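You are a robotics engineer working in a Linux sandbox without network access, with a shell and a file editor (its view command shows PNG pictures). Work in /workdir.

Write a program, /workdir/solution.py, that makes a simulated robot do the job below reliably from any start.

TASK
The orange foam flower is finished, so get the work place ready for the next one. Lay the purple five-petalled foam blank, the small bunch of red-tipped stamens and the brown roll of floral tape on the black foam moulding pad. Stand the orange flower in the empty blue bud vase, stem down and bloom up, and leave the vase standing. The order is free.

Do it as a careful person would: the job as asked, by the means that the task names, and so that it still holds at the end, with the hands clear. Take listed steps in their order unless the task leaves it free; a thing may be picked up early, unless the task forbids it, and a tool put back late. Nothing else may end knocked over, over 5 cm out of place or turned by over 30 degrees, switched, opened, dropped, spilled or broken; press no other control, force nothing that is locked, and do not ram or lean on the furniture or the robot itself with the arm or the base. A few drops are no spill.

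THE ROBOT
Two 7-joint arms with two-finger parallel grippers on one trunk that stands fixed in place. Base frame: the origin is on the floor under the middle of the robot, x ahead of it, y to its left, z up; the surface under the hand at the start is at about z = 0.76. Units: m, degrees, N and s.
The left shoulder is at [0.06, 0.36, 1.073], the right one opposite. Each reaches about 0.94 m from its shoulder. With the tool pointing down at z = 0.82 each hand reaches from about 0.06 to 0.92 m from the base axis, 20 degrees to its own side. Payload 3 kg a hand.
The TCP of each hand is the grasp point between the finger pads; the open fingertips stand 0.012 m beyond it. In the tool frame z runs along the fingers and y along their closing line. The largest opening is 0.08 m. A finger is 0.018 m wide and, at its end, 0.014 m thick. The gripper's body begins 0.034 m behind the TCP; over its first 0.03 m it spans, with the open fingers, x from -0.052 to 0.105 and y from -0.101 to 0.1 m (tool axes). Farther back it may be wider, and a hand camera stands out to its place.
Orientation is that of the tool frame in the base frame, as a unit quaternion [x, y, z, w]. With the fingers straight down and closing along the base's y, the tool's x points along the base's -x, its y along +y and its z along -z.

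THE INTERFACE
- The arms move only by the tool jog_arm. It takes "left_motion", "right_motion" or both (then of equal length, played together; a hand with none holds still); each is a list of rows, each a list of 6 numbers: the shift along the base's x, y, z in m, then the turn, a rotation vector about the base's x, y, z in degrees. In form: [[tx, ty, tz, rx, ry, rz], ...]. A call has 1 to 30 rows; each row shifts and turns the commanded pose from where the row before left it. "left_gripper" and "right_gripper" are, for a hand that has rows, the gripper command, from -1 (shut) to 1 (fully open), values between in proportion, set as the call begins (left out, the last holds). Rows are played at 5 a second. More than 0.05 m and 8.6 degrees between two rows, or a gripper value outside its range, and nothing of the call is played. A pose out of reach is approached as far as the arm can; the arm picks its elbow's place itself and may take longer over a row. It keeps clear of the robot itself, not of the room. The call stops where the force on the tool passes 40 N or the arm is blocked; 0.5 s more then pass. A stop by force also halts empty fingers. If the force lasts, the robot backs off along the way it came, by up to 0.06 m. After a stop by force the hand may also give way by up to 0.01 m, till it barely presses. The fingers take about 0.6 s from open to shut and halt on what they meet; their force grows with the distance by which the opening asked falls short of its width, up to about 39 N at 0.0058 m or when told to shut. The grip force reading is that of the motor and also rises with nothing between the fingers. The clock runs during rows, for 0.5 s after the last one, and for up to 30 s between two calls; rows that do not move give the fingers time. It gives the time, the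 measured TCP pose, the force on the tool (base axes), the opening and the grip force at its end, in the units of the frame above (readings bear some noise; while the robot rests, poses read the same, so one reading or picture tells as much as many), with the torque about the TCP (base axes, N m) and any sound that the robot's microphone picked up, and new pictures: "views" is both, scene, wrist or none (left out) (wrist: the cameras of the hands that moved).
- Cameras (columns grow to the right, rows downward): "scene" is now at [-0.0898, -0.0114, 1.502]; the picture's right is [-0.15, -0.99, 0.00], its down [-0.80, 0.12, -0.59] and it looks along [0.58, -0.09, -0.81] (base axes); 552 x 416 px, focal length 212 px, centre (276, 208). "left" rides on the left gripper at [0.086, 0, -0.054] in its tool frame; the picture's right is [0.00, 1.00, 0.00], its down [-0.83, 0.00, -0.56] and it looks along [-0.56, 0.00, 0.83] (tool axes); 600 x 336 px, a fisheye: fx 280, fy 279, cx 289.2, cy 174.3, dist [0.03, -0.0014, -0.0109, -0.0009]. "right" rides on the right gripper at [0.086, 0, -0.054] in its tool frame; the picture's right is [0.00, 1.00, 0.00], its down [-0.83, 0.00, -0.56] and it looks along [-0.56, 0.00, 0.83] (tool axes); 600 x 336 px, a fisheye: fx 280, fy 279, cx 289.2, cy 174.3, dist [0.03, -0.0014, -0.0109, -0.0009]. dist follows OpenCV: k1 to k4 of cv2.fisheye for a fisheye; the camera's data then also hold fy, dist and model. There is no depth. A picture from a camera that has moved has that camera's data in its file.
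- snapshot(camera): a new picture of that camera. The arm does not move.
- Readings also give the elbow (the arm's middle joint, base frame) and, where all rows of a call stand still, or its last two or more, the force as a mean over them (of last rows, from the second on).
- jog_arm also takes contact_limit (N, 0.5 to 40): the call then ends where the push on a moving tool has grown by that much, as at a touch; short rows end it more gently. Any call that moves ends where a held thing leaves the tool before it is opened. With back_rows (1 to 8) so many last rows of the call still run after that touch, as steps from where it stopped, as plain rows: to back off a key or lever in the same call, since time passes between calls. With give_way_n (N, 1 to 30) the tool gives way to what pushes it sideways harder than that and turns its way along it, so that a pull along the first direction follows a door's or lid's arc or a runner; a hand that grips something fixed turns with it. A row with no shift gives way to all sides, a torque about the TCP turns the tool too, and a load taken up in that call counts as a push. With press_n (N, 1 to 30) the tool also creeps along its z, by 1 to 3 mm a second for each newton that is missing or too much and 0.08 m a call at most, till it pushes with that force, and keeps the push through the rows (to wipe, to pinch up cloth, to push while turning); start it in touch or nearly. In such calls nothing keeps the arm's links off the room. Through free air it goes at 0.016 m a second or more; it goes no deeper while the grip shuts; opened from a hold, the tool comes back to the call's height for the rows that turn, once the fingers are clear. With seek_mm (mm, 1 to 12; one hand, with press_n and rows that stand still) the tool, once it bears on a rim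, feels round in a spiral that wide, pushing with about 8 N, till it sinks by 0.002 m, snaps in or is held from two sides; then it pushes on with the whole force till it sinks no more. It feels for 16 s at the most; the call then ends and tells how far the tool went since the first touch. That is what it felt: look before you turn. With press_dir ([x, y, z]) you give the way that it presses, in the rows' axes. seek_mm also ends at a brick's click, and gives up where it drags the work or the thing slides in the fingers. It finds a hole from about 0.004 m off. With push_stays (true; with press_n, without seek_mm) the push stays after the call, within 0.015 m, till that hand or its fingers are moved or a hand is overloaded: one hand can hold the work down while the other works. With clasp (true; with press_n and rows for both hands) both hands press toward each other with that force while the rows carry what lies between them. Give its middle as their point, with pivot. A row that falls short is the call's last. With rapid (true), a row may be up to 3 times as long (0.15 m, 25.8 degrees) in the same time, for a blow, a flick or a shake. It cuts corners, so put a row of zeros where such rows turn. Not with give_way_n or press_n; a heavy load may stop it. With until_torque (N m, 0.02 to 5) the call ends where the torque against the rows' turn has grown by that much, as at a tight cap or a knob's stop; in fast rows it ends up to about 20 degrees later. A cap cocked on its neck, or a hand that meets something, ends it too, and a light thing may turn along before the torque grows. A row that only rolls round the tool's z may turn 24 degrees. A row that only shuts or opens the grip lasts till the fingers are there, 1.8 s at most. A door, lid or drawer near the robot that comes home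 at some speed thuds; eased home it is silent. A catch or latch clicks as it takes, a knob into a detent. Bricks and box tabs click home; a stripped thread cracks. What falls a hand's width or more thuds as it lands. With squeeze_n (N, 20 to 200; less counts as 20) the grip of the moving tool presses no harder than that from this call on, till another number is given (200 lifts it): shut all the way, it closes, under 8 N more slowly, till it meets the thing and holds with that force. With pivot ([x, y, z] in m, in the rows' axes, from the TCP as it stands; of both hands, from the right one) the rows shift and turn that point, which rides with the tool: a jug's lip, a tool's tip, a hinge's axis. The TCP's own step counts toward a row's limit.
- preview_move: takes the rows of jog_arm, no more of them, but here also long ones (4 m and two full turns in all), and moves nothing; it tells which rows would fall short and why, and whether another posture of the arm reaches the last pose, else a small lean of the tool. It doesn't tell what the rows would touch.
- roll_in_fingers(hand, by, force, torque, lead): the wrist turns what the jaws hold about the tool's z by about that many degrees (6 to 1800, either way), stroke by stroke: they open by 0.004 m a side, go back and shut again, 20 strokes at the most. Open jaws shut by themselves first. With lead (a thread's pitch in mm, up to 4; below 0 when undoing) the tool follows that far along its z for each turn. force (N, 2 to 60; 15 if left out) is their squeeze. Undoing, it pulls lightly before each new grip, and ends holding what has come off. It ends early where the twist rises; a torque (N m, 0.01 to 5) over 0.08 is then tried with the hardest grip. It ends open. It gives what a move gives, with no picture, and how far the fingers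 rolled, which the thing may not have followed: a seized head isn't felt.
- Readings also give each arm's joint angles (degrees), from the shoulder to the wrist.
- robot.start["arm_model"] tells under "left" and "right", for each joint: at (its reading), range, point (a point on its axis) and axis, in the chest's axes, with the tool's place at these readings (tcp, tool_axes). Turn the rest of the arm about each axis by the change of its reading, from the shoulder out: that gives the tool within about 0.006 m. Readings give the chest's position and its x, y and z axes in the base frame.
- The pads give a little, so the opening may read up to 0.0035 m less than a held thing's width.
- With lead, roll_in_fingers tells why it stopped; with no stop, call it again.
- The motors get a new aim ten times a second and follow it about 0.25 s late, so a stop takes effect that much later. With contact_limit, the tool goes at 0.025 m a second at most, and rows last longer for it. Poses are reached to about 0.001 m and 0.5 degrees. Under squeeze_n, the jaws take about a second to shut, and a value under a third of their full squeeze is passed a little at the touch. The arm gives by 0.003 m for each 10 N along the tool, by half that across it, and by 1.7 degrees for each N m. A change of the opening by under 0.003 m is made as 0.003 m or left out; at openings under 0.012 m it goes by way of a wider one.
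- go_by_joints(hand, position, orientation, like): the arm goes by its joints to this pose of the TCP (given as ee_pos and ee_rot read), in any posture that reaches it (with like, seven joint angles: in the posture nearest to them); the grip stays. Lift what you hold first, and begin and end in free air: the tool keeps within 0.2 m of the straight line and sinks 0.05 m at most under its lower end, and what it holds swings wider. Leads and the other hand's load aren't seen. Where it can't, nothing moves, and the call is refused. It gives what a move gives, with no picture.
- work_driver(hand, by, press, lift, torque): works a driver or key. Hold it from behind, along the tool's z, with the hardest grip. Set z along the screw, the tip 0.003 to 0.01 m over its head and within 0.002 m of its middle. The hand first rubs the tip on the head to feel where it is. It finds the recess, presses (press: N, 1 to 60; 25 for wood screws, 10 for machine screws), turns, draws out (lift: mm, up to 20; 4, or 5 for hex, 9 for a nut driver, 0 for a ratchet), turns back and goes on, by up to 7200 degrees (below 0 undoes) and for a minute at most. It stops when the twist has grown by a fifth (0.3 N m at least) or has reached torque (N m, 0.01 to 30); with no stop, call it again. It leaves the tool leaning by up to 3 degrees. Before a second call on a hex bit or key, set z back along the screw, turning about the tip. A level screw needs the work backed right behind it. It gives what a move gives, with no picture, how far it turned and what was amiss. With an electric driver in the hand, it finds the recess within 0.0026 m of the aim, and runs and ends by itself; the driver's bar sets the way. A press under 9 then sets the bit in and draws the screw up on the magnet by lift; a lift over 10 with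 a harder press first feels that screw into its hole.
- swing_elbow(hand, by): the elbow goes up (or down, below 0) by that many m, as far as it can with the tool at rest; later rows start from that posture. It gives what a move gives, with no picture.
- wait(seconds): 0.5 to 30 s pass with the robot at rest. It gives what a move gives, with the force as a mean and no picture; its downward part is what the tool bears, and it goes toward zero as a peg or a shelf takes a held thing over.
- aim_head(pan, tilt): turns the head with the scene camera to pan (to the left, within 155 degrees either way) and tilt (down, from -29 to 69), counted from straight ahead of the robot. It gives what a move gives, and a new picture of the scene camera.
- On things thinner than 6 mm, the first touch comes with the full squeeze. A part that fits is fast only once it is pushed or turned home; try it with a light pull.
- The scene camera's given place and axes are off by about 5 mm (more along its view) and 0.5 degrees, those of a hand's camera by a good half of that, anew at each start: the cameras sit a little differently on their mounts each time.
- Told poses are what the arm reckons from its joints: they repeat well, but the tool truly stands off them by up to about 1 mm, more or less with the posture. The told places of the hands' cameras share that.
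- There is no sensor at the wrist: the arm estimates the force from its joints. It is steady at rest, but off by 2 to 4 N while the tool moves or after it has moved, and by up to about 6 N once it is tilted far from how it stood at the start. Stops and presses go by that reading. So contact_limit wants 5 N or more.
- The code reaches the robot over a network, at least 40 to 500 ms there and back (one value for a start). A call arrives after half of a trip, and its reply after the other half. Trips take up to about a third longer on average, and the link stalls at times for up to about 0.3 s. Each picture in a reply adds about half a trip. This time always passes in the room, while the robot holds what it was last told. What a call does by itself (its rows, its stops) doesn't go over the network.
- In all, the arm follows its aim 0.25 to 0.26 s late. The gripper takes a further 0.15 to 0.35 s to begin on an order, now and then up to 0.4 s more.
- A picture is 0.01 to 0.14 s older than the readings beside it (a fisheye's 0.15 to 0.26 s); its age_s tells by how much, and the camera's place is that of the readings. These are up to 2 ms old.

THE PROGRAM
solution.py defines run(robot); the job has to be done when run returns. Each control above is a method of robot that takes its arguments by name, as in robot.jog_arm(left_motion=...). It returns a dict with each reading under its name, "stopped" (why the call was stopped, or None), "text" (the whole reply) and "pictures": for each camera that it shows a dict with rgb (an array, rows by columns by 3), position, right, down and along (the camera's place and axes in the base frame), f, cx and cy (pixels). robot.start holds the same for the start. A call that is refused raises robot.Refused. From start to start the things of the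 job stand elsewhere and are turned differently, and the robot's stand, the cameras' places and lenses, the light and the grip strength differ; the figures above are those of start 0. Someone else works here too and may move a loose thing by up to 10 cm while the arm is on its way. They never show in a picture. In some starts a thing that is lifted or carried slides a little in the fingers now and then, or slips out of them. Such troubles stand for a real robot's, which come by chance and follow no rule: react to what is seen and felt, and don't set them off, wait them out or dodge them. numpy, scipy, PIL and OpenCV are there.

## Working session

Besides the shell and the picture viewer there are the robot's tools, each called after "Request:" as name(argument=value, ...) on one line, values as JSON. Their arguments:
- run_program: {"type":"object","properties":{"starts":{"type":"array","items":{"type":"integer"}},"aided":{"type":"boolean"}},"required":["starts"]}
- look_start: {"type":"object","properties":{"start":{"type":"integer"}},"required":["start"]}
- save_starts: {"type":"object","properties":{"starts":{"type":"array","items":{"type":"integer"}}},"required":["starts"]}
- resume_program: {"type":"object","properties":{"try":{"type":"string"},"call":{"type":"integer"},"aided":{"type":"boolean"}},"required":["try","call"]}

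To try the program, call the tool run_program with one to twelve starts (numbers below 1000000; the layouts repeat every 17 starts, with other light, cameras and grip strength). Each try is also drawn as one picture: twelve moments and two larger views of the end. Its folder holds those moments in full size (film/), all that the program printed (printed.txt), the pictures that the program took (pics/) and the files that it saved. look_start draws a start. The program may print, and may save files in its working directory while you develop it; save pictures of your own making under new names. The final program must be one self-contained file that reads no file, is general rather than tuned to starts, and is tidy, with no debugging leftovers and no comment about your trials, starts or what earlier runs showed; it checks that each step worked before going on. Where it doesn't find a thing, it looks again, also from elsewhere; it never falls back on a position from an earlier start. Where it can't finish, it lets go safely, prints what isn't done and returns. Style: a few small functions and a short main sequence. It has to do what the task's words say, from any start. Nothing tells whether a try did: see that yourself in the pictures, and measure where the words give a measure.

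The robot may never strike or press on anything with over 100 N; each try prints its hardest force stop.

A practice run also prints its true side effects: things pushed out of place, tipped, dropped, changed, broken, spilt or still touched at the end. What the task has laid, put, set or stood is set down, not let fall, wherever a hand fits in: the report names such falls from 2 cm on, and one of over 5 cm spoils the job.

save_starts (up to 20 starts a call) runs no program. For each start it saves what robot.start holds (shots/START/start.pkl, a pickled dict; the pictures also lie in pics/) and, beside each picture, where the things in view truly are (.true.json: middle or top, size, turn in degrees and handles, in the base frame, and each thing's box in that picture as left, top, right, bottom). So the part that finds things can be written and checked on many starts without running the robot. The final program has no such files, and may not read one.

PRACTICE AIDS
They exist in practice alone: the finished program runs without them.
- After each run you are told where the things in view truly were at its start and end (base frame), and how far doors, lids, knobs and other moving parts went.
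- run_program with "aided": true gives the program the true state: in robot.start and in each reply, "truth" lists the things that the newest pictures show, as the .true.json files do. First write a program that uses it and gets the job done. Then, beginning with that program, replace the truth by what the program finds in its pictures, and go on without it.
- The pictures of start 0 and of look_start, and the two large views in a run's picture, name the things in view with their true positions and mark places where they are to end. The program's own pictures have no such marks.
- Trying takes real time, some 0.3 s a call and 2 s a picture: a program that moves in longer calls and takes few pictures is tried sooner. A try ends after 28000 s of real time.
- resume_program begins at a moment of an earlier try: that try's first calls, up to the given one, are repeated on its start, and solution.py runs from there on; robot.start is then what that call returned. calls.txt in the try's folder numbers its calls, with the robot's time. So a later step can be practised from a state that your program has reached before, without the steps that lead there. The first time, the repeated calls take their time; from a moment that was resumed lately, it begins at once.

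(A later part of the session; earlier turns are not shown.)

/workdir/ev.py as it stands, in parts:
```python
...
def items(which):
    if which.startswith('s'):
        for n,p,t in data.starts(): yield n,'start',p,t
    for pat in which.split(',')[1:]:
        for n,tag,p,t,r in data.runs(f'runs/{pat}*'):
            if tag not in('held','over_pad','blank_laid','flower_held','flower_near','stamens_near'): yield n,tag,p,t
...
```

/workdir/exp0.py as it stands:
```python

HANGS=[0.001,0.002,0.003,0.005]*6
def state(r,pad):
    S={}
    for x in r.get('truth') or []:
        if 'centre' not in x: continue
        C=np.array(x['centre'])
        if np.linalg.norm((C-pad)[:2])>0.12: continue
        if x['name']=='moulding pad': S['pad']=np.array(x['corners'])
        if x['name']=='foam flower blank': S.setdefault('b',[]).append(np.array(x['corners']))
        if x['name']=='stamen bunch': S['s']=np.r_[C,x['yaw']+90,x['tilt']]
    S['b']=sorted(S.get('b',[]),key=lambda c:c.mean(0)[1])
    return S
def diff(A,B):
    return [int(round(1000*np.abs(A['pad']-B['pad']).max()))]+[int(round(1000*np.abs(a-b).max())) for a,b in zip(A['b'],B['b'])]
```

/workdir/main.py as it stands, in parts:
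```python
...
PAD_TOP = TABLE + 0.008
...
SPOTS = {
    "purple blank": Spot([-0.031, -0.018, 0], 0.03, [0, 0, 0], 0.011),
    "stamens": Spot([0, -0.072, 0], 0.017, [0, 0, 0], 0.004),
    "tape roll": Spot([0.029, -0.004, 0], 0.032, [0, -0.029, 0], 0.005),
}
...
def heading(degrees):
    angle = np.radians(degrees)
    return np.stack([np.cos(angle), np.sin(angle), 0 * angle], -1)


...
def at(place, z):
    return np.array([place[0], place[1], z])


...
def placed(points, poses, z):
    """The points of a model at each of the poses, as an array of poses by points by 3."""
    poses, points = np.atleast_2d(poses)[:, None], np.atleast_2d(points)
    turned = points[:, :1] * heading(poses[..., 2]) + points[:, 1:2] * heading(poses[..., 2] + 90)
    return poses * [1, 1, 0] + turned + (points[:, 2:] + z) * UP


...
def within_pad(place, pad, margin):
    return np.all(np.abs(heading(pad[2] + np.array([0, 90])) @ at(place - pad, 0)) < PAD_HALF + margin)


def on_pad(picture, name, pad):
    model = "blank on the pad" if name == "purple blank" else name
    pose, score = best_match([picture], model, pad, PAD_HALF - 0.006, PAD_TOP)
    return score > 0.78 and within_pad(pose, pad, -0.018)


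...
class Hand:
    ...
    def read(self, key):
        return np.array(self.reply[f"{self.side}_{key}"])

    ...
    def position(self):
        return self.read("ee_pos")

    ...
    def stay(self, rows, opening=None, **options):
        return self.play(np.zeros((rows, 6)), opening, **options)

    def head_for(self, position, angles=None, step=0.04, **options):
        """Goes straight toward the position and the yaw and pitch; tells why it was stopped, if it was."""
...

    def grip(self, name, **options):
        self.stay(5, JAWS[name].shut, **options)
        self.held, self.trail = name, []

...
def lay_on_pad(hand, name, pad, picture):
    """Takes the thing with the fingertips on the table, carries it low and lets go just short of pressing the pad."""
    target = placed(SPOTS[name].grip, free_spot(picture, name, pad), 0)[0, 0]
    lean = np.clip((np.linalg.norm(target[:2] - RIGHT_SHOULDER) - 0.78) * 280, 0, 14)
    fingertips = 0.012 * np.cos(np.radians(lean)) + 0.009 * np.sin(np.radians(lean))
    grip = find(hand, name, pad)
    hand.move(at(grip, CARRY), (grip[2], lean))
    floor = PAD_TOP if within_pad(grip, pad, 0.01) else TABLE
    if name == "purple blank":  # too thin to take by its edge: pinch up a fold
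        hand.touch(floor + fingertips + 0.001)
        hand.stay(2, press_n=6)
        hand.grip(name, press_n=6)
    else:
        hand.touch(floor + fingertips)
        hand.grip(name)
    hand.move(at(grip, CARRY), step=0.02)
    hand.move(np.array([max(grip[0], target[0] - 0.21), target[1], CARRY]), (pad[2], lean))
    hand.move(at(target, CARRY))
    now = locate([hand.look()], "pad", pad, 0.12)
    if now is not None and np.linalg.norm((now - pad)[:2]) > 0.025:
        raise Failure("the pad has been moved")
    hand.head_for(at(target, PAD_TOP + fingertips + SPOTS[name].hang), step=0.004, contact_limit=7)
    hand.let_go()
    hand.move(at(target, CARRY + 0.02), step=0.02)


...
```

```bash
cd /workdir && cat runs/022_start103/out.txt | sed 's/e+00//g; s/  */ /g'
```

```text
far [ 0.7966 -0.1259 0.7848] F[-0.8 0.4 3.5] o0.0266 [0, 1, 0] s[ 0.768 -0.128 0.775 4. 5. ]
far [ 0.7965 -0.1256 0.7817] F[ 1.2 -0.4 1.1] o0.0266 [0, 2, 0] s[ 0.768 -0.127 0.772 4. 5. ]
far [ 0.7962 -0.1253 0.7811] F[-0.1 -0.5 2.4] o0.0266 [0, 0, 0] s[ 0.768 -0.127 0.771 4. 5. ]
far [ 0.7963 -0.1253 0.781 ] F[ 0.2 -0.5 4. ] o0.0266 [0, 0, 0] s[ 0.768 -0.127 0.771 4. 4. ]
orig [ 0.7664 -0.1251 0.7832] F[ 1.8 -2. 2. ] o0.0266 [0, 1, 29] s[ 0.738 -0.127 0.774 4. 4. ]
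dy0.003 [ 0.7662 -0.1226 0.7844] F[-0.1 -0.9 0.6] o0.0266 [0, 0, 0] s[ 0.738 -0.124 0.775 4. 5. ]
dy0.006 [ 0.7662 -0.1195 0.7834] F[ 0.2 -1.2 0.8] o0.0266 [0, 0, 0] s[ 0.738 -0.121 0.774 4. 4. ]
dy0.009 [ 0.7663 -0.1162 0.7848] F[ 1.2 -1.7 0. ] o0.0266 [0, 0, 0] s[ 0.738 -0.118 0.775 4. 5. ]
dy0.012 [ 0.7666 -0.1135 0.7838] F[ 1.3 -0.1 0.7] o0.0266 [0, 0, 0] s[ 0.738 -0.115 0.774 4. 4. ]
far [ 0.7965 -0.1256 0.7838] F[-0.1 0. 2.9] o0.0266 [0, 0, 0] s[ 0.768 -0.128 0.774 5. 5. ]
open [ 0.7964 -0.1255 0.7836] F[-0.2 -0.1 2.7] o0.0367 [0, 1, 27] s[ 0.768 -0.127 0.773 4. 13. ]
up [ 0.7966 -0.1254 0.8298] F[ 1.1 -1.2 -0.6] o0.0367 [0, 1, 29] s[ 0.768 -0.127 0.773 4. 13. ]
```

```bash
cd /workdir && python3 - <<'EOF'
s=open('exp0.py').read()
s=s.replace("S.setdefault('b',[]).append(np.array(x['corners']))","S.setdefault('b',[]).append(C[None])")
s=s.replace("if np.linalg.norm((C-pad)[:2])>0.12: continue","if np.linalg.norm((C-pad)[:2])>0.11: continue")
s+='''
def hz(S): return ''.join('%x'%min(15,max(0,int(round(1000*c[2]))-760)) for c in S['pad'])
def cycle(robot,plan):
    R=Hand(robot,'right'); out=[]
    try:
        r=robot.snapshot(camera='right'); pad=np.array([x for x in r['truth'] if x['name']=='moulding pad'][0]['centre']); F=state(r,pad)
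        for x,y,h,turn in plan:
            c=F['pad']; d=c[0]-c[3]; yaw=np.degrees(np.arctan2(d[1],d[0])); T=placed([x,y,0],at(c.mean(0),yaw),0)[0,0]
            R.head_for(at(T,0.80),(yaw+turn,0)); A=state(robot.snapshot(camera='right'),pad)
            R.head_for(at(T,0.78+h),step=0.003); z=R.position[2]; B=state(R.reply,pad)
            R.stay(4,0.036); R.stay(3); C=state(R.reply,pad)
            if 's' not in C or 's' not in B: out.append(f'{x,y,h} lost {diff(A,C)} {hz(C)}'); break
            line=f"{x,y,turn} z{z} {B['s'][2]}/{B['s'][4]:.0f} low{diff(A,B)} REL{diff(B,C)} {hz(C)} bunch{((C['s']-B['s'])*[1000,1000,1000,1,1]).round().astype(int).tolist()}"
            for k in range(3):
                s=C['s']; g=s[:3]+0.026*heading(s[3]); gy=(s[3]-yaw-turn+90)%180-90+yaw+turn
                if k or np.linalg.norm((g-R.position)[:2])>0.004: R.head_for(at(R.position,0.795),opening=0.04); R.head_for(at(g,0.795),(gy,0))
                R.head_for(at(g,0.7797-0.0005*k),(gy,0),step=0.002); R.stay(5,0.022); R.head_for(at(g,0.80),step=0.005); F=state(R.reply,pad)
                line+=f" | pick{diff(C,F)} {hz(F)} o{R.read('opening')}"; C=F
                if R.read('finger_force')>5 or 's' not in F: break
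            out.append(line.replace(', ',','))
            if R.read('finger_force')<5: break
    finally:
        open('out.txt','w').write('\\n'.join(out)+'\\n'); open('log.txt','w').write('\\n'.join(_LOG)+'\\n')
'''
open('exp0.py','w').write(s)
EOF
cat > exp.py <<'EOF'
def run(robot):
    cycle(robot,[(x,y,h,0) for _ in range(3) for x,y in ((0.02,-0.06),(0.012,-0.068),(0,-0.072)) for h in (0.0015,0.004)])
EOF
cat main.py hook.py exp0.py exp.py > solution.py
```

```text
(no output)
```

Request:
resume_program(try="019_start103", call=53, aided=true)

```text
start 103: the program ran to its end; ended at 117 s after 27 calls; force stops 0; side effects: none; picture: runs/023_start103/film.png
truly, at the start (base frame, m): floral tape roll middle [0.414, -0.097, 0.766], turned 2.0 degrees; moulding pad middle [0.757, -0.053, 0.766]; foam flower blank middle [0.55, -0.15, 0.76], its own corners [[0.526, -0.169, 0.76], [0.56, -0.178, 0.76], [0.58, -0.145, 0.76], [0.551, -0.121, 0.76]], 100% lying open; stamen bunch middle [0.579, -0.005, 0.763], turned -137.0 degrees; foam flower middle [0.578, 0.123, 0.775], turned -90.0 degrees; blue bud vase top [0.716, 0.134, 0.768], turned -19.0 degrees; foam flower blank middle [0.683, -0.205, 0.763], its own corners [[0.652, -0.206, 0.763], [0.674, -0.233, 0.763], [0.71, -0.219, 0.763], [0.702, -0.183, 0.763]], 100% lying open; foam flower blank middle [0.741, -0.01, 0.769], its own corners [[0.714, 0.002, 0.769], [0.722, -0.032, 0.769], [0.76, -0.034, 0.769], [0.768, 0.002, 0.769]], 100% lying open; foam leaf middle [0.686, 0.31, 0.764], its own corners [[0.675, 0.333, 0.764], [0.671, 0.292, 0.764], [0.692, 0.287, 0.764], [0.705, 0.327, 0.764]], 100% lying open; foam leaf middle [0.685, 0.412, 0.764], its own corners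 [[0.667, 0.43, 0.764], [0.677, 0.39, 0.764], [0.698, 0.392, 0.764], [0.697, 0.434, 0.764]], 100% lying open; iron middle [0.886, -0.286, 0.858], turned -63.0 degrees; cutting mat middle [0.825, -0.1, 0.761], turned -90.0 degrees; blank tray middle [0.725, 0.36, 0.767], turned -90.0 degrees; bud vase middle [0.716, 0.134, 0.812], turned -19.0 degrees; foam flower blank middle [0.761, 0.36, 0.764], its own corners [[0.731, 0.356, 0.764], [0.756, 0.331, 0.764], [0.789, 0.349, 0.764], [0.777, 0.384, 0.764]], 100% lying open; foam flower blank middle [0.761, 0.434, 0.764], its own corners [[0.733, 0.446, 0.764], [0.741, 0.412, 0.764], [0.78, 0.41, 0.764], [0.787, 0.446, 0.764]], 100% lying open
truly, at the end (base frame, m): floral tape roll middle [0.414, -0.097, 0.766], turned 2.0 degrees; moulding pad middle [0.742, -0.032, 0.768]; foam flower blank middle [0.713, -0.053, 0.773], its own corners [[0.696, -0.074, 0.774], [0.728, -0.071, 0.776], [0.741, -0.047, 0.775], [0.708, -0.029, 0.776]], 93% lying open; stamen bunch middle [0.734, -0.07, 0.793], turned -31.0 degrees; foam flower middle [0.578, 0.123, 0.775], turned -90.0 degrees; blue bud vase top [0.716, 0.134, 0.768], turned -19.0 degrees; cutting mat middle [0.825, -0.1, 0.761], turned -90.0 degrees; foam flower blank middle [0.733, 0.015, 0.769], its own corners [[0.707, 0.031, 0.769], [0.71, -0.004, 0.769], [0.748, -0.011, 0.769], [0.761, 0.024, 0.769]], 100% lying open; loose tape end middle [0.867, -0.031, 0.773], its own corners [[0.885, -0.088, 0.763], [0.898, -0.046, 0.774], [0.897, -0.045, 0.763], [0.874, -0.091, 0.763]], 93% lying open; floral tape roll middle [0.868, -0.031, 0.768], turned -90.0 degrees; foam flower blank middle [0.683, -0.205, 0.763], its own corners [[0.652, -0.206, 0.763], [0.674,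 -0.233, 0.763], [0.71, -0.219, 0.763], [0.702, -0.183, 0.763]], 100% lying open; iron middle [0.886, -0.286, 0.858], turned -63.0 degrees; ball tool middle [0.945, -0.07, 0.768], turned -37.0 degrees; stamen bunch middle [0.884, 0.037, 0.766], turned -90.0 degrees; finished foam flower middle [0.873, 0.106, 0.773], turned -90.0 degrees; mobile phone middle [0.973, -0.018, 0.766], turned -90.0 degrees
```

```bash
cd /workdir && cat runs/023_start103/out.txt
```

```text
(0.02,-0.06,0) z0.7813 0.772/5 low[0,0,0] REL[3,1,1] 6653 bunch[0,2,-1,1,-3] | pick[5,4,5] 6653 o0.0266
(0.02,-0.06,0) z0.7838 0.774/3 low[0,0,0] REL[0,0,0] 6653 bunch[1,-1,-2,3,-1] | pick[17,13,8] 6656 o0.0231 | pick[14,11,11] 6656 o0.021 | pick[19,18,14] 6656 o0.0203
```

```bash
cd /workdir && python3 - <<'EOF'
import pickle,numpy as np,glob
for d in sorted(glob.glob('runs/017*'))+['runs/020_start103']:
    D=pickle.load(open(d+'/data.pkl','rb')); seen=[]; pad=None
    for i,(tag,p,t,pos,_) in enumerate(D[:45]):
        k={}
        for x in t:
            if x['name']=='moulding pad':
                if pad is None: pad=np.array(x['centre']); c0=np.array(x['corners'])
                k['pad']=int(round(1000*np.abs(np.array(x['corners'])-c0).max()))
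        if 'pad' not in k: continue
        for x in t:
            if 'centre' not in x: continue
            r=np.round(1000*(np.array(x['centre'])-pad)).astype(int)
            if abs(r[0])<75 and abs(r[1])<100 and r[2]<14:
                n={'foam flower blank':'w' if r[1]>20 else 'p','stamen bunch':'s','floral tape roll':'t'}.get(x['name'])
                if n: k[n]=','.join(map(str,r))
        ch={a:b for a,b in k.items() if not seen or last.get(a)!=b}
        last={**(last if seen else {}),**k}
        if ch: seen.append(f'{i}:'+' '.join(f'{a}={b}' for a,b in ch.items()))
    print(d[5:],' | '.join(seen))
EOF
```

```text
017_start43 0:pad=0 w=-16,43,3 | 5:p=-34,-19,5 | 14:s=32,-70,3 | 19:t=26,-1,9 w=-20,47,3
017_start44 0:pad=0 w=-16,43,3 | 5:p=-29,-21,6 | 14:p=-28,-21,6 | 19:t=28,-9,9 p=-28,-21,7 | 38:s=32,-72,7
017_start48 0:pad=0 w=-16,43,3 | 5:p=-33,-23,7 | 10:s=-21,-74,6 | 15:t=28,0,9 s=-22,-74,5 w=-17,44,3
017_start52 0:pad=0 w=-16,43,3 | 5:p=-32,-24,8 | 12:pad=1 w=-14,40,3 | 13:p=-11,-69,8 | 22:p=-13,-70,8 s=11,-62,7 | 27:pad=15 t=29,-11,9 p=-16,-59,8 s=1,-96,0 w=-22,51,3 | 44:t=29,-12,9 w=-22,50,3
017_start59 0:pad=0 w=-16,43,3 | 5:p=-33,-19,6 | 10:t=25,-3,9 p=-33,-19,5 | 15:s=30,-73,5
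017_start62 0:pad=0 w=-16,43,3 | 5:p=-31,-20,7 | 11:s=-22,-74,5 | 16:t=28,-4,9
020_start103 0:pad=0 p=-30,-21,7 w=-16,43,3 | 6:s=-19,-75,8 | 8:pad=5 p=-27,-30,7 s=-17,-71,8 w=-16,42,3 | 10:p=-26,-30,7
```

```bash
cd /workdir && python3 - <<'EOF'
import pickle,numpy as np,glob
for d in ['runs/020_start103']+sorted(glob.glob('runs/017*')):
    D=pickle.load(open(d+'/data.pkl','rb')); seen=[]
    for i,(tag,p,t,pos,_) in enumerate(D[:45]):
        for x in t:
            if x['name']=='stamen bunch' and x['centre'][0]<0.85 and abs(x['size'][1]-0.064)<.002:
                k=(x['centre'][2],x.get('tilt'),x.get('foot_top_z'))
                if not seen or seen[-1]!=k: seen.append(k)
    print(d,seen)
EOF
python3 - <<'EOF'
import json,glob
f=sorted(glob.glob('/workdir/shots/52/pics/*right.true.json'))[0]
for x in json.load(open(f))['things']:
    if x['name'] in('stamen bunch','cutting mat','iron'): print(x)
EOF
```

```text
runs/020_start103 [(0.801, 5, [0.796, 0.805]), (0.785, 5, [0.781, 0.789]), (0.785, 5, [0.781, 0.79]), (0.78, 5, [0.776, 0.784]), (0.774, 5, [0.77, 0.778]), (0.774, 8, [0.767, 0.78])]
runs/017_start43 [(0.763, 2, [0.759, 0.767]), (0.76, 176, [0.755, 0.766]), (0.799, 171, [0.791, 0.807]), (0.769, 176, [0.763, 0.774])]
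runs/017_start44 [(0.763, 2, [0.759, 0.767]), (0.801, 2, [0.798, 0.805]), (0.773, 5, [0.767, 0.778])]
runs/017_start48 [(0.763, 2, [0.759, 0.767]), (0.801, 4, [0.797, 0.805]), (0.772, 2, [0.768, 0.775]), (0.771, 2, [0.767, 0.775])]
runs/017_start52 [(0.763, 2, [0.759, 0.767]), (0.801, 4, [0.797, 0.805]), (0.773, 6, [0.767, 0.78]), (0.766, 178, [0.762, 0.77])]
runs/017_start59 [(0.763, 2, [0.759, 0.767]), (0.801, 2, [0.797, 0.805]), (0.771, 2, [0.768, 0.775])]
runs/017_start62 [(0.763, 2, [0.759, 0.767]), (0.801, 6, [0.797, 0.805]), (0.771, 3, [0.767, 0.775])]
{'name': 'stamen bunch', 'centre': [0.579, -0.005, 0.763], 'size': [0.029, 0.064, 0.006], 'yaw': -137.0, 'tilt': 2, 'foot_top_z': [0.759, 0.767], 'box': [410, -6, 459, 40]}
{'name': 'iron', 'centre': [0.886, -0.286, 0.858], 'size': [0.225, 0.13, 0.158], 'yaw': -63.0, 'tilt': 103, 'foot_top_z': [0.73, 0.985], 'box': [193, 156, 306, 315]}
{'name': 'cutting mat', 'centre': [0.825, -0.1, 0.761], 'size': [0.61, 0.38, 0.002], 'yaw': -90.0, 'tilt': 0, 'foot_top_z': [0.76, 0.762], 'box': [134, 55, 536, 242]}
```

```bash
cd /workdir && cat >> exp0.py <<'EOF'

def once(robot,x,y,h,turn=0,stages=(0.036,)):
    R=Hand(robot,'right')
    r=robot.snapshot(camera='right'); pad=np.array([x for x in r['truth'] if x['name']=='moulding pad'][0]['centre']); A=state(r,pad)
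    c=A['pad']; d=c[0]-c[3]; yaw=np.degrees(np.arctan2(d[1],d[0])); T=placed([x,y,0],at(c.mean(0),yaw),0)[0,0]
    R.head_for(at(T,0.80),(yaw+turn,0)); R.head_for(at(T,0.78+h),step=0.003); z=R.position[2]; B=state(R.reply,pad); line=f"RESULT {x:.4f} {y:.4f} z{z} {B['s'][2]}/{B['s'][4]:.0f} low{diff(A,B)}"
    for o in stages:
        R.stay(4,o); C=state(R.reply,pad)
        line+=f" REL{diff(B,C)} {hz(C)} bunch{((C['s']-B['s'])*[1000,1000,1000,1,1]).round().astype(int).tolist() if 's' in C else None}"; B=C
    R.head_for(at(T,0.83)); R.stay(5); C=state(R.reply,pad); print(line,'up',diff(B,C))
    robot.aim_head(pan=150,tilt=-20)
EOF
cat > exp.py <<'EOF'
import os
def run(robot):
    g=np.random.default_rng(int.from_bytes(os.urandom(4),'big'))
    once(robot,g.uniform(0.008,0.02),g.uniform(-0.07,-0.06),0.004)
EOF
cat main.py hook.py exp0.py exp.py > solution.py; python3 -c "
import pickle; s=pickle.load(open('/workdir/shots/52/start.pkl','rb')); print([j['range'] for j in s['arm_model']['right']['joints']] if 'joints' in s['arm_model']['right'] else s['arm_model']['right'])"
```

```text
{'at': [10.82, 14.29, 4.52, 98.96, -1.16, 66.83, 15.64], 'range': [[-164.0, 164.0], [-99.0, 99.0], [-164.0, 164.0], [6.0, 174.0], [-164.0, 164.0], [-33.0, 179.0], [-209.0, 119.0]], 'point': [[0.06, -0.36, 0.0], [0.06, -0.36, 0.0], [0.1366, -0.3454, 0.3062], [0.2137, -0.324, 0.2859], [0.5852, -0.2215, 0.2105], [0.5852, -0.2215, 0.2105], [0.6699, -0.1977, 0.1034]], 'axis': [[0.0, 0.0, 1.0], [-0.1878, 0.9822, 0.0], [0.2424, 0.0463, 0.9691], [-0.2622, 0.9648, 0.0195], [0.8849, 0.2484, -0.394], [-0.2699, 0.9629, 0.0009], [-0.0009, 0.0007, -1.0]], 'slides': [False, False, False, False, False, False, False], 'tcp': [0.6698, -0.1976, 0.0034], 'tool_axes': [[-1.0, -0.0004, 0.0009], [-0.0004, 1.0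, 0.0007], [-0.0009, 0.0007, -1.0]]}
```

Request:
resume_program(try="019_start103", call=53, aided=true)

```text
start 103: the program ran to its end; ended at 86 s after 7 calls; force stops 0; side effects: none; picture: runs/024_start103/film.png
truly, at the start (base frame, m): floral tape roll middle [0.414, -0.097, 0.766], turned 2.0 degrees; moulding pad middle [0.757, -0.053, 0.766]; foam flower blank middle [0.55, -0.15, 0.76], its own corners [[0.526, -0.169, 0.76], [0.56, -0.178, 0.76], [0.58, -0.145, 0.76], [0.551, -0.121, 0.76]], 100% lying open; stamen bunch middle [0.579, -0.005, 0.763], turned -137.0 degrees; foam flower middle [0.578, 0.123, 0.775], turned -90.0 degrees; blue bud vase top [0.716, 0.134, 0.768], turned -19.0 degrees; foam flower blank middle [0.683, -0.205, 0.763], its own corners [[0.652, -0.206, 0.763], [0.674, -0.233, 0.763], [0.71, -0.219, 0.763], [0.702, -0.183, 0.763]], 100% lying open; foam flower blank middle [0.741, -0.01, 0.769], its own corners [[0.714, 0.002, 0.769], [0.722, -0.032, 0.769], [0.76, -0.034, 0.769], [0.768, 0.002, 0.769]], 100% lying open; foam leaf middle [0.686, 0.31, 0.764], its own corners [[0.675, 0.333, 0.764], [0.671, 0.292, 0.764], [0.692, 0.287, 0.764], [0.705, 0.327, 0.764]], 100% lying open; foam leaf middle [0.685, 0.412, 0.764], its own corners [[0.667, 0.43, 0.764], [0.677, 0.39, 0.764], [0.698, 0.392, 0.764], [0.697, 0.434, 0.764]], 100% lying open; iron middle [0.886, -0.286, 0.858], turned -63.0 degrees; cutting mat middle [0.825, -0.1, 0.761], turned -90.0 degrees; blank tray middle [0.725, 0.36, 0.767], turned -90.0 degrees; bud vase middle [0.716, 0.134, 0.812], turned -19.0 degrees; foam flower blank middle [0.761, 0.36, 0.764], its own corners [[0.731, 0.356, 0.764], [0.756, 0.331,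 0.764], [0.789, 0.349, 0.764], [0.777, 0.384, 0.764]], 100% lying open; foam flower blank middle [0.761, 0.434, 0.764], its own corners [[0.733, 0.446, 0.764], [0.741, 0.412, 0.764], [0.78, 0.41, 0.764], [0.787, 0.446, 0.764]], 100% lying open
truly, at the end (base frame, m): floral tape roll middle [0.414, -0.097, 0.766], turned 2.0 degrees; moulding pad middle [0.757, -0.053, 0.766]; foam flower blank middle [0.727, -0.074, 0.773], its own corners [[0.705, -0.09, 0.773], [0.736, -0.095, 0.774], [0.756, -0.075, 0.774], [0.728, -0.049, 0.775]], 93% lying open; stamen bunch middle [0.75, -0.123, 0.771], turned -87.0 degrees; foam flower middle [0.578, 0.123, 0.775], turned -90.0 degrees; blue bud vase top [0.716, 0.134, 0.768], turned -19.0 degrees; cutting mat middle [0.825, -0.1, 0.761], turned -90.0 degrees; foam flower blank middle [0.741, -0.01, 0.769], its own corners [[0.714, 0.002, 0.769], [0.722, -0.032, 0.769], [0.76, -0.034, 0.769], [0.768, 0.002, 0.769]], 100% lying open; loose tape end middle [0.867, -0.032, 0.773], its own corners [[0.885, -0.088, 0.763], [0.898, -0.046, 0.774], [0.897, -0.045, 0.763], [0.875, -0.091, 0.763]], 93% lying open; floral tape roll middle [0.868, -0.031, 0.768], turned -90.0 degrees; foam flower blank middle [0.683, -0.205, 0.763], its own corners [[0.652, -0.206, 0.763], [0.674, -0.233, 0.763], [0.71, -0.219, 0.763], [0.702, -0.183, 0.763]], 100% lying open; iron middle [0.886, -0.286, 0.858], turned -63.0 degrees; ball tool middle [0.945, -0.07, 0.768], turned -37.0 degrees; stamen bunch middle [0.884, 0.037, 0.766], turned -90.0 degrees; mobile phone middle [0.973, -0.018, 0.766], turned -90.0 degrees; finished foam flower middle [0.873, 0.106, 0.773], turned -90.0 degrees
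RESULT 0.0151 -0.0692 z0.7837 0.774/4 low[0, 0, 0] REL[0, 0, 0] 6653 bunch[0, 1, -3, 0, -1] up [0, 0, 0]
```

Request:
resume_program(try="019_start103", call=53, aided=true)

```text
start 103: the program ran to its end; ended at 86 s after 7 calls; force stops 0; side effects: none; picture: runs/025_start103/film.png
truly, at the start (base frame, m): floral tape roll middle [0.414, -0.097, 0.766], turned 2.0 degrees; moulding pad middle [0.757, -0.053, 0.766]; foam flower blank middle [0.55, -0.15, 0.76], its own corners [[0.526, -0.169, 0.76], [0.56, -0.178, 0.76], [0.58, -0.145, 0.76], [0.551, -0.121, 0.76]], 100% lying open; stamen bunch middle [0.579, -0.005, 0.763], turned -137.0 degrees; foam flower middle [0.578, 0.123, 0.775], turned -90.0 degrees; blue bud vase top [0.716, 0.134, 0.768], turned -19.0 degrees; foam flower blank middle [0.683, -0.205, 0.763], its own corners [[0.652, -0.206, 0.763], [0.674, -0.233, 0.763], [0.71, -0.219, 0.763], [0.702, -0.183, 0.763]], 100% lying open; foam flower blank middle [0.741, -0.01, 0.769], its own corners [[0.714, 0.002, 0.769], [0.722, -0.032, 0.769], [0.76, -0.034, 0.769], [0.768, 0.002, 0.769]], 100% lying open; foam leaf middle [0.686, 0.31, 0.764], its own corners [[0.675, 0.333, 0.764], [0.671, 0.292, 0.764], [0.692, 0.287, 0.764], [0.705, 0.327, 0.764]], 100% lying open; foam leaf middle [0.685, 0.412, 0.764], its own corners [[0.667, 0.43, 0.764], [0.677, 0.39, 0.764], [0.698, 0.392, 0.764], [0.697, 0.434, 0.764]], 100% lying open; iron middle [0.886, -0.286, 0.858], turned -63.0 degrees; cutting mat middle [0.825, -0.1, 0.761], turned -90.0 degrees; blank tray middle [0.725, 0.36, 0.767], turned -90.0 degrees; bud vase middle [0.716, 0.134, 0.812], turned -19.0 degrees; foam flower blank middle [0.761, 0.36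, 0.764], its own corners [[0.731, 0.356, 0.764], [0.756, 0.331, 0.764], [0.789, 0.349, 0.764], [0.777, 0.384, 0.764]], 100% lying open; foam flower blank middle [0.761, 0.434, 0.764], its own corners [[0.733, 0.446, 0.764], [0.741, 0.412, 0.764], [0.78, 0.41, 0.764], [0.787, 0.446, 0.764]], 100% lying open
truly, at the end (base frame, m): floral tape roll middle [0.414, -0.097, 0.766], turned 2.0 degrees; moulding pad middle [0.757, -0.053, 0.766]; foam flower blank middle [0.731, -0.079, 0.773], its own corners [[0.714, -0.1, 0.773], [0.745, -0.098, 0.774], [0.759, -0.074, 0.774], [0.726, -0.054, 0.776]], 93% lying open; stamen bunch middle [0.754, -0.117, 0.772], turned -84.0 degrees; foam flower middle [0.578, 0.123, 0.775], turned -90.0 degrees; blue bud vase top [0.716, 0.134, 0.768], turned -19.0 degrees; cutting mat middle [0.825, -0.1, 0.761], turned -90.0 degrees; foam flower blank middle [0.739, -0.009, 0.769], its own corners [[0.71, 0.003, 0.769], [0.72, -0.031, 0.769], [0.758, -0.032, 0.769], [0.765, 0.005, 0.769]], 100% lying open; loose tape end middle [0.867, -0.032, 0.773], its own corners [[0.885, -0.088, 0.763], [0.898, -0.046, 0.774], [0.897, -0.045, 0.763], [0.875, -0.091, 0.763]], 93% lying open; floral tape roll middle [0.868, -0.031, 0.768], turned -90.0 degrees; iron middle [0.886, -0.286, 0.858], turned -63.0 degrees; foam flower blank middle [0.683, -0.205, 0.763], its own corners [[0.652, -0.206, 0.763], [0.674, -0.233, 0.763], [0.71, -0.219, 0.763], [0.702, -0.183, 0.763]], 100% lying open; ball tool middle [0.945, -0.07, 0.768], turned -37.0 degrees; stamen bunch middle [0.884, 0.037, 0.766], turned -90.0 degrees; mobile phone middle [0.973, -0.018, 0.766], turned -90.0 degrees; finished foam flower middle [0.873, 0.106, 0.773], turned -90.0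 degrees
RESULT 0.0200 -0.0656 z0.7841 0.775/5 low[0, 0, 0] REL[0, 5, 2] 6653 bunch[-1, 2, -3, 3, -1] up [0, 0, 0]
```

```bash
cd /workdir && sed -i 's|line+=f" REL{diff(B,C)}|line+=f" \| o{R.read('"'"'opening'"'"')} f{R.read('"'"'finger_force'"'"')} REL{diff(B,C)}|' exp0.py && cat > exp.py <<'EOF'
import os
def run(robot):
    g=np.random.default_rng(int.from_bytes(os.urandom(4),'big'))
    once(robot,g.uniform(0.0,0.006),g.uniform(-0.075,-0.07),0.003,stages=(0.0251,0.0282,0.0313,0.036))
EOF
cat main.py hook.py exp0.py exp.py > solution.py; grep -h "grip/stay" runs/01[79]*/log.txt | grep -E "o0.02[0-9]* " | sed -E 's/.* (\[[^]]*\]) a.* o([0-9.]*) ([0-9.]*) q.*/\1 \2 \3/' | awk '{printf "%s %s %s; ",$3,$4,$5}'
```

```text
0.7725] 0.0266 21.0; 0.7721] 0.0268 20.3; 0.7723] 0.0266 19.4; 0.7746] 0.0218 17.3; 0.7745] 0.022 0.1; 0.7723] 0.0266 19.3; 0.7723] 0.0265 24.6; 0.7723] 0.0266 19.3; 0.7723] 0.0266 19.3; 0.7774] 0.0214 16.7; 0.772] 0.0267 23.6; 0.7724] 0.0266 23.5; 0.7726] 0.0268 18.7; 0.7723] 0.0269 19.4; 0.7725] 0.0269 16.6; 0.7794] 0.0238 17.0; 0.7798] 0.0266 16.6; 0.7726] 0.0266 24.5; 0.7725] 0.0265 26.7; 0.7727] 0.0265 18.7; 
```

Request:
resume_program(try="019_start103", call=53, aided=true)

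```text
start 103: the program ran to its end; ended at 90 s after 10 calls; force stops 0; side effects: none; picture: runs/026_start103/film.png
truly, at the start (base frame, m): floral tape roll middle [0.414, -0.097, 0.766], turned 2.0 degrees; moulding pad middle [0.757, -0.053, 0.766]; foam flower blank middle [0.55, -0.15, 0.76], its own corners [[0.526, -0.169, 0.76], [0.56, -0.178, 0.76], [0.58, -0.145, 0.76], [0.551, -0.121, 0.76]], 100% lying open; stamen bunch middle [0.579, -0.005, 0.763], turned -137.0 degrees; foam flower middle [0.578, 0.123, 0.775], turned -90.0 degrees; blue bud vase top [0.716, 0.134, 0.768], turned -19.0 degrees; foam flower blank middle [0.683, -0.205, 0.763], its own corners [[0.652, -0.206, 0.763], [0.674, -0.233, 0.763], [0.71, -0.219, 0.763], [0.702, -0.183, 0.763]], 100% lying open; foam flower blank middle [0.741, -0.01, 0.769], its own corners [[0.714, 0.002, 0.769], [0.722, -0.032, 0.769], [0.76, -0.034, 0.769], [0.768, 0.002, 0.769]], 100% lying open; foam leaf middle [0.686, 0.31, 0.764], its own corners [[0.675, 0.333, 0.764], [0.671, 0.292, 0.764], [0.692, 0.287, 0.764], [0.705, 0.327, 0.764]], 100% lying open; foam leaf middle [0.685, 0.412, 0.764], its own corners [[0.667, 0.43, 0.764], [0.677, 0.39, 0.764], [0.698, 0.392, 0.764], [0.697, 0.434, 0.764]], 100% lying open; iron middle [0.886, -0.286, 0.858], turned -63.0 degrees; cutting mat middle [0.825, -0.1, 0.761], turned -90.0 degrees; blank tray middle [0.725, 0.36, 0.767], turned -90.0 degrees; bud vase middle [0.716, 0.134, 0.812], turned -19.0 degrees; foam flower blank middle [0.761, 0.36, 0.764], its own corners [[0.731, 0.356, 0.764], [0.756, 0.331, 0.764], [0.789, 0.349, 0.764], [0.777, 0.384, 0.764]], 100% lying open; foam flower blank middle [0.761, 0.434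, 0.764], its own corners [[0.733, 0.446, 0.764], [0.741, 0.412, 0.764], [0.78, 0.41, 0.764], [0.787, 0.446, 0.764]], 100% lying open
truly, at the end (base frame, m): floral tape roll middle [0.414, -0.097, 0.766], turned 2.0 degrees; moulding pad middle [0.757, -0.053, 0.766]; foam flower blank middle [0.727, -0.074, 0.773], its own corners [[0.705, -0.09, 0.773], [0.736, -0.095, 0.774], [0.756, -0.075, 0.774], [0.728, -0.049, 0.775]], 93% lying open; stamen bunch middle [0.74, -0.126, 0.771], turned -92.0 degrees; foam flower middle [0.578, 0.123, 0.775], turned -90.0 degrees; blue bud vase top [0.716, 0.134, 0.768], turned -19.0 degrees; cutting mat middle [0.825, -0.1, 0.761], turned -90.0 degrees; foam flower blank middle [0.683, -0.205, 0.763], its own corners [[0.652, -0.206, 0.763], [0.674, -0.233, 0.763], [0.71, -0.219, 0.763], [0.702, -0.183, 0.763]], 100% lying open; foam flower blank middle [0.741, -0.01, 0.769], its own corners [[0.714, 0.002, 0.769], [0.722, -0.032, 0.769], [0.76, -0.034, 0.769], [0.768, 0.002, 0.769]], 100% lying open; iron middle [0.886, -0.286, 0.858], turned -63.0 degrees; loose tape end middle [0.867, -0.032, 0.773], its own corners [[0.885, -0.088, 0.763], [0.898, -0.046, 0.774], [0.897, -0.045, 0.763], [0.875, -0.091, 0.763]], 93% lying open; floral tape roll middle [0.868, -0.031, 0.768], turned -90.0 degrees; ball tool middle [0.945, -0.07, 0.768], turned -37.0 degrees; stamen bunch middle [0.884, 0.037, 0.766], turned -90.0 degrees; mobile phone middle [0.973, -0.018, 0.766], turned -90.0 degrees; finished foam flower middle [0.873, 0.106, 0.773], turned -90.0 degrees
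RESULT 0.0049 -0.0741 z0.7824 0.773/5 low[0, 0, 0] | o0.0266 f20.9 REL[0, 0, 0] 6653 bunch[0, 0, 0, 0, 0] | o0.0287 f0.0 REL[0, 0, 0] 6653 bunch[0, 2, -2, -5, -2] | o0.0318 f0.2 REL[0, 0, 0] 6653 bunch[0, 0, 0, 0, 0] | o0.0357 f0.0 REL[0, 0, 0] 6653 bunch[0, 0, 0, 0, 0] up [0, 0, 0]
```

```bash
cd /workdir && python3 - <<'EOF'
s=open('main.py').read()
def rep(a,b):
    global s
    assert s.count(a)==1,(s.count(a),a)
    s=s.replace(a,b)
rep('''    def grip(self, name, **options):''','''    def settle(self, position):
        """Creeps down till the height is just right or what it holds comes to rest."""
        for _ in range(5):
            if self.head_for(position, step=0.003, contact_limit=7) or abs(self.position[2] - position[2]) < 0.0004:
                return

    def grip(self, name, **options):''')
rep('''    hand.head_for(at(target, PAD_TOP + fingertips + SPOTS[name].hang), step=0.004, contact_limit=7)
''','''    hand.settle(at(target, PAD_TOP + fingertips + SPOTS[name].hang))
''')
rep('[0, 0, 0], 0.004),','[0, 0, 0], 0.002),')
rep('[0, -0.029, 0], 0.005),','[0, -0.029, 0], 0.003),')
rep('within_pad(pose, pad, -0.018)','within_pad(pose, pad, -0.45 * SPOTS[name].radius)')
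open('main.py','w').write(s)
s=open('exp0.py').read()
rep("R.head_for(at(T,0.80),(yaw+turn,0)); R.head_for(at(T,0.78+h),step=0.003); z=R.position[2]; B=state(R.reply,pad); line=f\"RESULT","R.head_for(at(T,0.80),(yaw+turn,0)); R.settle(at(T,0.78+h)); z=R.position[2]; B=state(R.reply,pad); line=f\"RESULT n{len(_LOG)-1}")
open('exp0.py','w').write(s)
EOF
cat > exp.py <<'EOF'
import os
def run(robot):
    g=np.random.default_rng(int.from_bytes(os.urandom(4),'big'))
    once(robot,g.uniform(0.0,0.015),g.uniform(-0.076,-0.066),0.002)
EOF
cat main.py hook.py exp0.py exp.py > solution.py
```

```text
(no output)
```

Request:
resume_program(try="019_start103", call=53, aided=true)

```text
start 103: the program ran to its end; ended at 90 s after 11 calls; force stops 0; side effects: none; picture: runs/027_start103/film.png
truly, at the start (base frame, m): floral tape roll middle [0.414, -0.097, 0.766], turned 2.0 degrees; moulding pad middle [0.757, -0.053, 0.766]; foam flower blank middle [0.55, -0.15, 0.76], its own corners [[0.526, -0.169, 0.76], [0.56, -0.178, 0.76], [0.58, -0.145, 0.76], [0.551, -0.121, 0.76]], 100% lying open; stamen bunch middle [0.579, -0.005, 0.763], turned -137.0 degrees; foam flower middle [0.578, 0.123, 0.775], turned -90.0 degrees; blue bud vase top [0.716, 0.134, 0.768], turned -19.0 degrees; foam flower blank middle [0.683, -0.205, 0.763], its own corners [[0.652, -0.206, 0.763], [0.674, -0.233, 0.763], [0.71, -0.219, 0.763], [0.702, -0.183, 0.763]], 100% lying open; foam flower blank middle [0.741, -0.01, 0.769], its own corners [[0.714, 0.002, 0.769], [0.722, -0.032, 0.769], [0.76, -0.034, 0.769], [0.768, 0.002, 0.769]], 100% lying open; foam leaf middle [0.686, 0.31, 0.764], its own corners [[0.675, 0.333, 0.764], [0.671, 0.292, 0.764],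 [0.692, 0.287, 0.764], [0.705, 0.327, 0.764]], 100% lying open; foam leaf middle [0.685, 0.412, 0.764], its own corners [[0.667, 0.43, 0.764], [0.677, 0.39, 0.764], [0.698, 0.392, 0.764], [0.697, 0.434, 0.764]], 100% lying open; iron middle [0.886, -0.286, 0.858], turned -63.0 degrees; cutting mat middle [0.825, -0.1, 0.761], turned -90.0 degrees; blank tray middle [0.725, 0.36, 0.767], turned -90.0 degrees; bud vase middle [0.716, 0.134, 0.812], turned -19.0 degrees; foam flower blank middle [0.761, 0.36, 0.764], its own corners [[0.731, 0.356, 0.764], [0.756, 0.331, 0.764], [0.789, 0.349, 0.764], [0.777, 0.384, 0.764]], 100% lying open; foam flower blank middle [0.761, 0.434, 0.764], its own corners [[0.733, 0.446, 0.764], [0.741, 0.412, 0.764], [0.78, 0.41, 0.764], [0.787, 0.446, 0.764]], 100% lying open
truly, at the end (base frame, m): floral tape roll middle [0.414, -0.097, 0.766], turned 2.0 degrees; moulding pad middle [0.757, -0.053, 0.766]; foam flower blank middle [0.727, -0.074, 0.773], its own corners [[0.705, -0.09, 0.773], [0.736, -0.095, 0.774], [0.756, -0.075, 0.774], [0.728, -0.049, 0.775]], 93% lying open; stamen bunch middle [0.741, -0.124, 0.771], turned -87.0 degrees; foam flower middle [0.578, 0.123, 0.775], turned -90.0 degrees; blue bud vase top [0.716, 0.134, 0.768], turned -19.0 degrees; cutting mat middle [0.825, -0.1, 0.761], turned -90.0 degrees; foam flower blank middle [0.741, -0.01, 0.769], its own corners [[0.714, 0.002, 0.769], [0.722, -0.032, 0.769], [0.76, -0.034, 0.769], [0.768, 0.002, 0.769]], 100% lying open; foam flower blank middle [0.683, -0.205, 0.763], its own corners [[0.652, -0.206, 0.763], [0.674, -0.233, 0.763], [0.71, -0.219, 0.763], [0.702, -0.183, 0.763]], 100% lying open; loose tape end middle [0.867, -0.032, 0.773],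 its own corners [[0.885, -0.088, 0.763], [0.898, -0.046, 0.774], [0.897, -0.045, 0.763], [0.875, -0.091, 0.763]], 93% lying open; floral tape roll middle [0.868, -0.031, 0.768], turned -90.0 degrees; iron middle [0.886, -0.286, 0.858], turned -63.0 degrees; ball tool middle [0.945, -0.07, 0.768], turned -37.0 degrees; stamen bunch middle [0.884, 0.037, 0.766], turned -90.0 degrees; mobile phone middle [0.973, -0.018, 0.766], turned -90.0 degrees; finished foam flower middle [0.873, 0.106, 0.773], turned -90.0 degrees
RESULT n5 0.0060 -0.0701 z0.7828 0.773/4 low[0, 0, 0] | o0.0367 f0.0 REL[0, 0, 0] 6653 bunch[0, 1, -2, 0, -1] up [0, 0, 0]
```

Request:
resume_program(try="019_start103", call=53, aided=true)

```text
start 103: the program ran to its end; ended at 89 s after 11 calls; force stops 0; side effects: none; picture: runs/028_start103/film.png
truly, at the start (base frame, m): floral tape roll middle [0.414, -0.097, 0.766], turned 2.0 degrees; moulding pad middle [0.757, -0.053, 0.766]; foam flower blank middle [0.55, -0.15, 0.76], its own corners [[0.526, -0.169, 0.76], [0.56, -0.178, 0.76], [0.58, -0.145, 0.76], [0.551, -0.121, 0.76]], 100% lying open; stamen bunch middle [0.579, -0.005, 0.763], turned -137.0 degrees; foam flower middle [0.578, 0.123, 0.775], turned -90.0 degrees; blue bud vase top [0.716, 0.134, 0.768], turned -19.0 degrees; foam flower blank middle [0.683, -0.205, 0.763], its own corners [[0.652, -0.206, 0.763], [0.674, -0.233, 0.763], [0.71, -0.219, 0.763], [0.702, -0.183, 0.763]], 100% lying open; foam flower blank middle [0.741, -0.01, 0.769], its own corners [[0.714, 0.002, 0.769], [0.722, -0.032, 0.769], [0.76, -0.034, 0.769], [0.768, 0.002, 0.769]], 100% lying open; foam leaf middle [0.686, 0.31, 0.764], its own corners [[0.675, 0.333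, 0.764], [0.671, 0.292, 0.764], [0.692, 0.287, 0.764], [0.705, 0.327, 0.764]], 100% lying open; foam leaf middle [0.685, 0.412, 0.764], its own corners [[0.667, 0.43, 0.764], [0.677, 0.39, 0.764], [0.698, 0.392, 0.764], [0.697, 0.434, 0.764]], 100% lying open; iron middle [0.886, -0.286, 0.858], turned -63.0 degrees; cutting mat middle [0.825, -0.1, 0.761], turned -90.0 degrees; blank tray middle [0.725, 0.36, 0.767], turned -90.0 degrees; bud vase middle [0.716, 0.134, 0.812], turned -19.0 degrees; foam flower blank middle [0.761, 0.36, 0.764], its own corners [[0.731, 0.356, 0.764], [0.756, 0.331, 0.764], [0.789, 0.349, 0.764], [0.777, 0.384, 0.764]], 100% lying open; foam flower blank middle [0.761, 0.434, 0.764], its own corners [[0.733, 0.446, 0.764], [0.741, 0.412, 0.764], [0.78, 0.41, 0.764], [0.787, 0.446, 0.764]], 100% lying open
truly, at the end (base frame, m): floral tape roll middle [0.414, -0.097, 0.766], turned 2.0 degrees; moulding pad middle [0.757, -0.053, 0.766]; foam flower blank middle [0.727, -0.074, 0.773], its own corners [[0.705, -0.09, 0.773], [0.737, -0.095, 0.774], [0.756, -0.075, 0.774], [0.728, -0.049, 0.776]], 92% lying open; stamen bunch middle [0.746, -0.12, 0.771], turned -86.0 degrees; foam flower middle [0.578, 0.123, 0.775], turned -90.0 degrees; blue bud vase top [0.716, 0.134, 0.768], turned -19.0 degrees; cutting mat middle [0.825, -0.1, 0.761], turned -90.0 degrees; foam flower blank middle [0.741, -0.01, 0.769], its own corners [[0.714, 0.002, 0.769], [0.722, -0.032, 0.769], [0.76, -0.034, 0.769], [0.768, 0.002, 0.769]], 100% lying open; loose tape end middle [0.867, -0.032, 0.773], its own corners [[0.885, -0.088, 0.763], [0.898, -0.046, 0.774], [0.897, -0.045, 0.763], [0.874, -0.091, 0.763]], 93% lying open; floral tape roll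 middle [0.868, -0.031, 0.768], turned -90.0 degrees; foam flower blank middle [0.683, -0.205, 0.763], its own corners [[0.652, -0.206, 0.763], [0.674, -0.233, 0.763], [0.71, -0.219, 0.763], [0.702, -0.183, 0.763]], 100% lying open; iron middle [0.886, -0.286, 0.858], turned -63.0 degrees; ball tool middle [0.945, -0.07, 0.768], turned -37.0 degrees; stamen bunch middle [0.884, 0.037, 0.766], turned -90.0 degrees; mobile phone middle [0.973, -0.018, 0.766], turned -90.0 degrees; finished foam flower middle [0.873, 0.106, 0.773], turned -90.0 degrees
RESULT n5 0.0119 -0.0666 z0.7825 0.773/5 low[0, 0, 0] | o0.0367 f0.1 REL[0, 0, 0] 6653 bunch[0, 0, -2, 1, -3] up [0, 0, 0]
```

Request:
resume_program(try="019_start103", call=53, aided=true)

```text
start 103: the program ran to its end; ended at 88 s after 10 calls; force stops 0; side effects: none; picture: runs/029_start103/film.png
truly, at the start (base frame, m): floral tape roll middle [0.414, -0.097, 0.766], turned 2.0 degrees; moulding pad middle [0.757, -0.053, 0.766]; foam flower blank middle [0.55, -0.15, 0.76], its own corners [[0.526, -0.169, 0.76], [0.56, -0.178, 0.76], [0.58, -0.145, 0.76], [0.551, -0.121, 0.76]], 100% lying open; stamen bunch middle [0.579, -0.005, 0.763], turned -137.0 degrees; foam flower middle [0.578, 0.123, 0.775], turned -90.0 degrees; blue bud vase top [0.716, 0.134, 0.768], turned -19.0 degrees; foam flower blank middle [0.683, -0.205, 0.763], its own corners [[0.652, -0.206, 0.763], [0.674, -0.233, 0.763], [0.71, -0.219, 0.763], [0.702, -0.183, 0.763]], 100% lying open; foam flower blank middle [0.741, -0.01, 0.769], its own corners [[0.714, 0.002, 0.769], [0.722, -0.032, 0.769], [0.76, -0.034, 0.769], [0.768, 0.002, 0.769]], 100% lying open; foam leaf middle [0.686, 0.31, 0.764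], its own corners [[0.675, 0.333, 0.764], [0.671, 0.292, 0.764], [0.692, 0.287, 0.764], [0.705, 0.327, 0.764]], 100% lying open; foam leaf middle [0.685, 0.412, 0.764], its own corners [[0.667, 0.43, 0.764], [0.677, 0.39, 0.764], [0.698, 0.392, 0.764], [0.697, 0.434, 0.764]], 100% lying open; iron middle [0.886, -0.286, 0.858], turned -63.0 degrees; cutting mat middle [0.825, -0.1, 0.761], turned -90.0 degrees; blank tray middle [0.725, 0.36, 0.767], turned -90.0 degrees; bud vase middle [0.716, 0.134, 0.812], turned -19.0 degrees; foam flower blank middle [0.761, 0.36, 0.764], its own corners [[0.731, 0.356, 0.764], [0.756, 0.331, 0.764], [0.789, 0.349, 0.764], [0.777, 0.384, 0.764]], 100% lying open; foam flower blank middle [0.761, 0.434, 0.764], its own corners [[0.733, 0.446, 0.764], [0.741, 0.412, 0.764], [0.78, 0.41, 0.764], [0.787, 0.446, 0.764]], 100% lying open
truly, at the end (base frame, m): floral tape roll middle [0.414, -0.097, 0.766], turned 2.0 degrees; moulding pad middle [0.757, -0.053, 0.766]; foam flower blank middle [0.726, -0.074, 0.773], its own corners [[0.703, -0.089, 0.772], [0.733, -0.097, 0.775], [0.754, -0.079, 0.776], [0.729, -0.05, 0.777]], 93% lying open; stamen bunch middle [0.748, -0.119, 0.771], turned -87.0 degrees; foam flower middle [0.578, 0.123, 0.775], turned -90.0 degrees; blue bud vase top [0.716, 0.134, 0.768], turned -19.0 degrees; cutting mat middle [0.825, -0.1, 0.761], turned -90.0 degrees; foam flower blank middle [0.741, -0.01, 0.769], its own corners [[0.714, 0.002, 0.769], [0.722, -0.032, 0.769], [0.76, -0.034, 0.769], [0.768, 0.002, 0.769]], 100% lying open; loose tape end middle [0.867, -0.032, 0.773], its own corners [[0.885, -0.088, 0.763], [0.898, -0.046, 0.774], [0.897, -0.045, 0.763], [0.874, -0.091, 0.763]],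 93% lying open; floral tape roll middle [0.868, -0.031, 0.768], turned -90.0 degrees; foam flower blank middle [0.683, -0.205, 0.763], its own corners [[0.652, -0.206, 0.763], [0.674, -0.233, 0.763], [0.71, -0.219, 0.763], [0.702, -0.183, 0.763]], 100% lying open; iron middle [0.886, -0.286, 0.858], turned -63.0 degrees; ball tool middle [0.945, -0.07, 0.768], turned -37.0 degrees; stamen bunch middle [0.884, 0.037, 0.766], turned -90.0 degrees; mobile phone middle [0.973, -0.018, 0.766], turned -90.0 degrees; finished foam flower middle [0.873, 0.106, 0.773], turned -90.0 degrees
RESULT n4 0.0127 -0.0663 z0.7817 0.772/4 low[0, 0, 0] | o0.0367 f0.0 REL[0, 1, 0] 6653 bunch[0, 0, -1, 0, -2] up [0, 0, 0]
```

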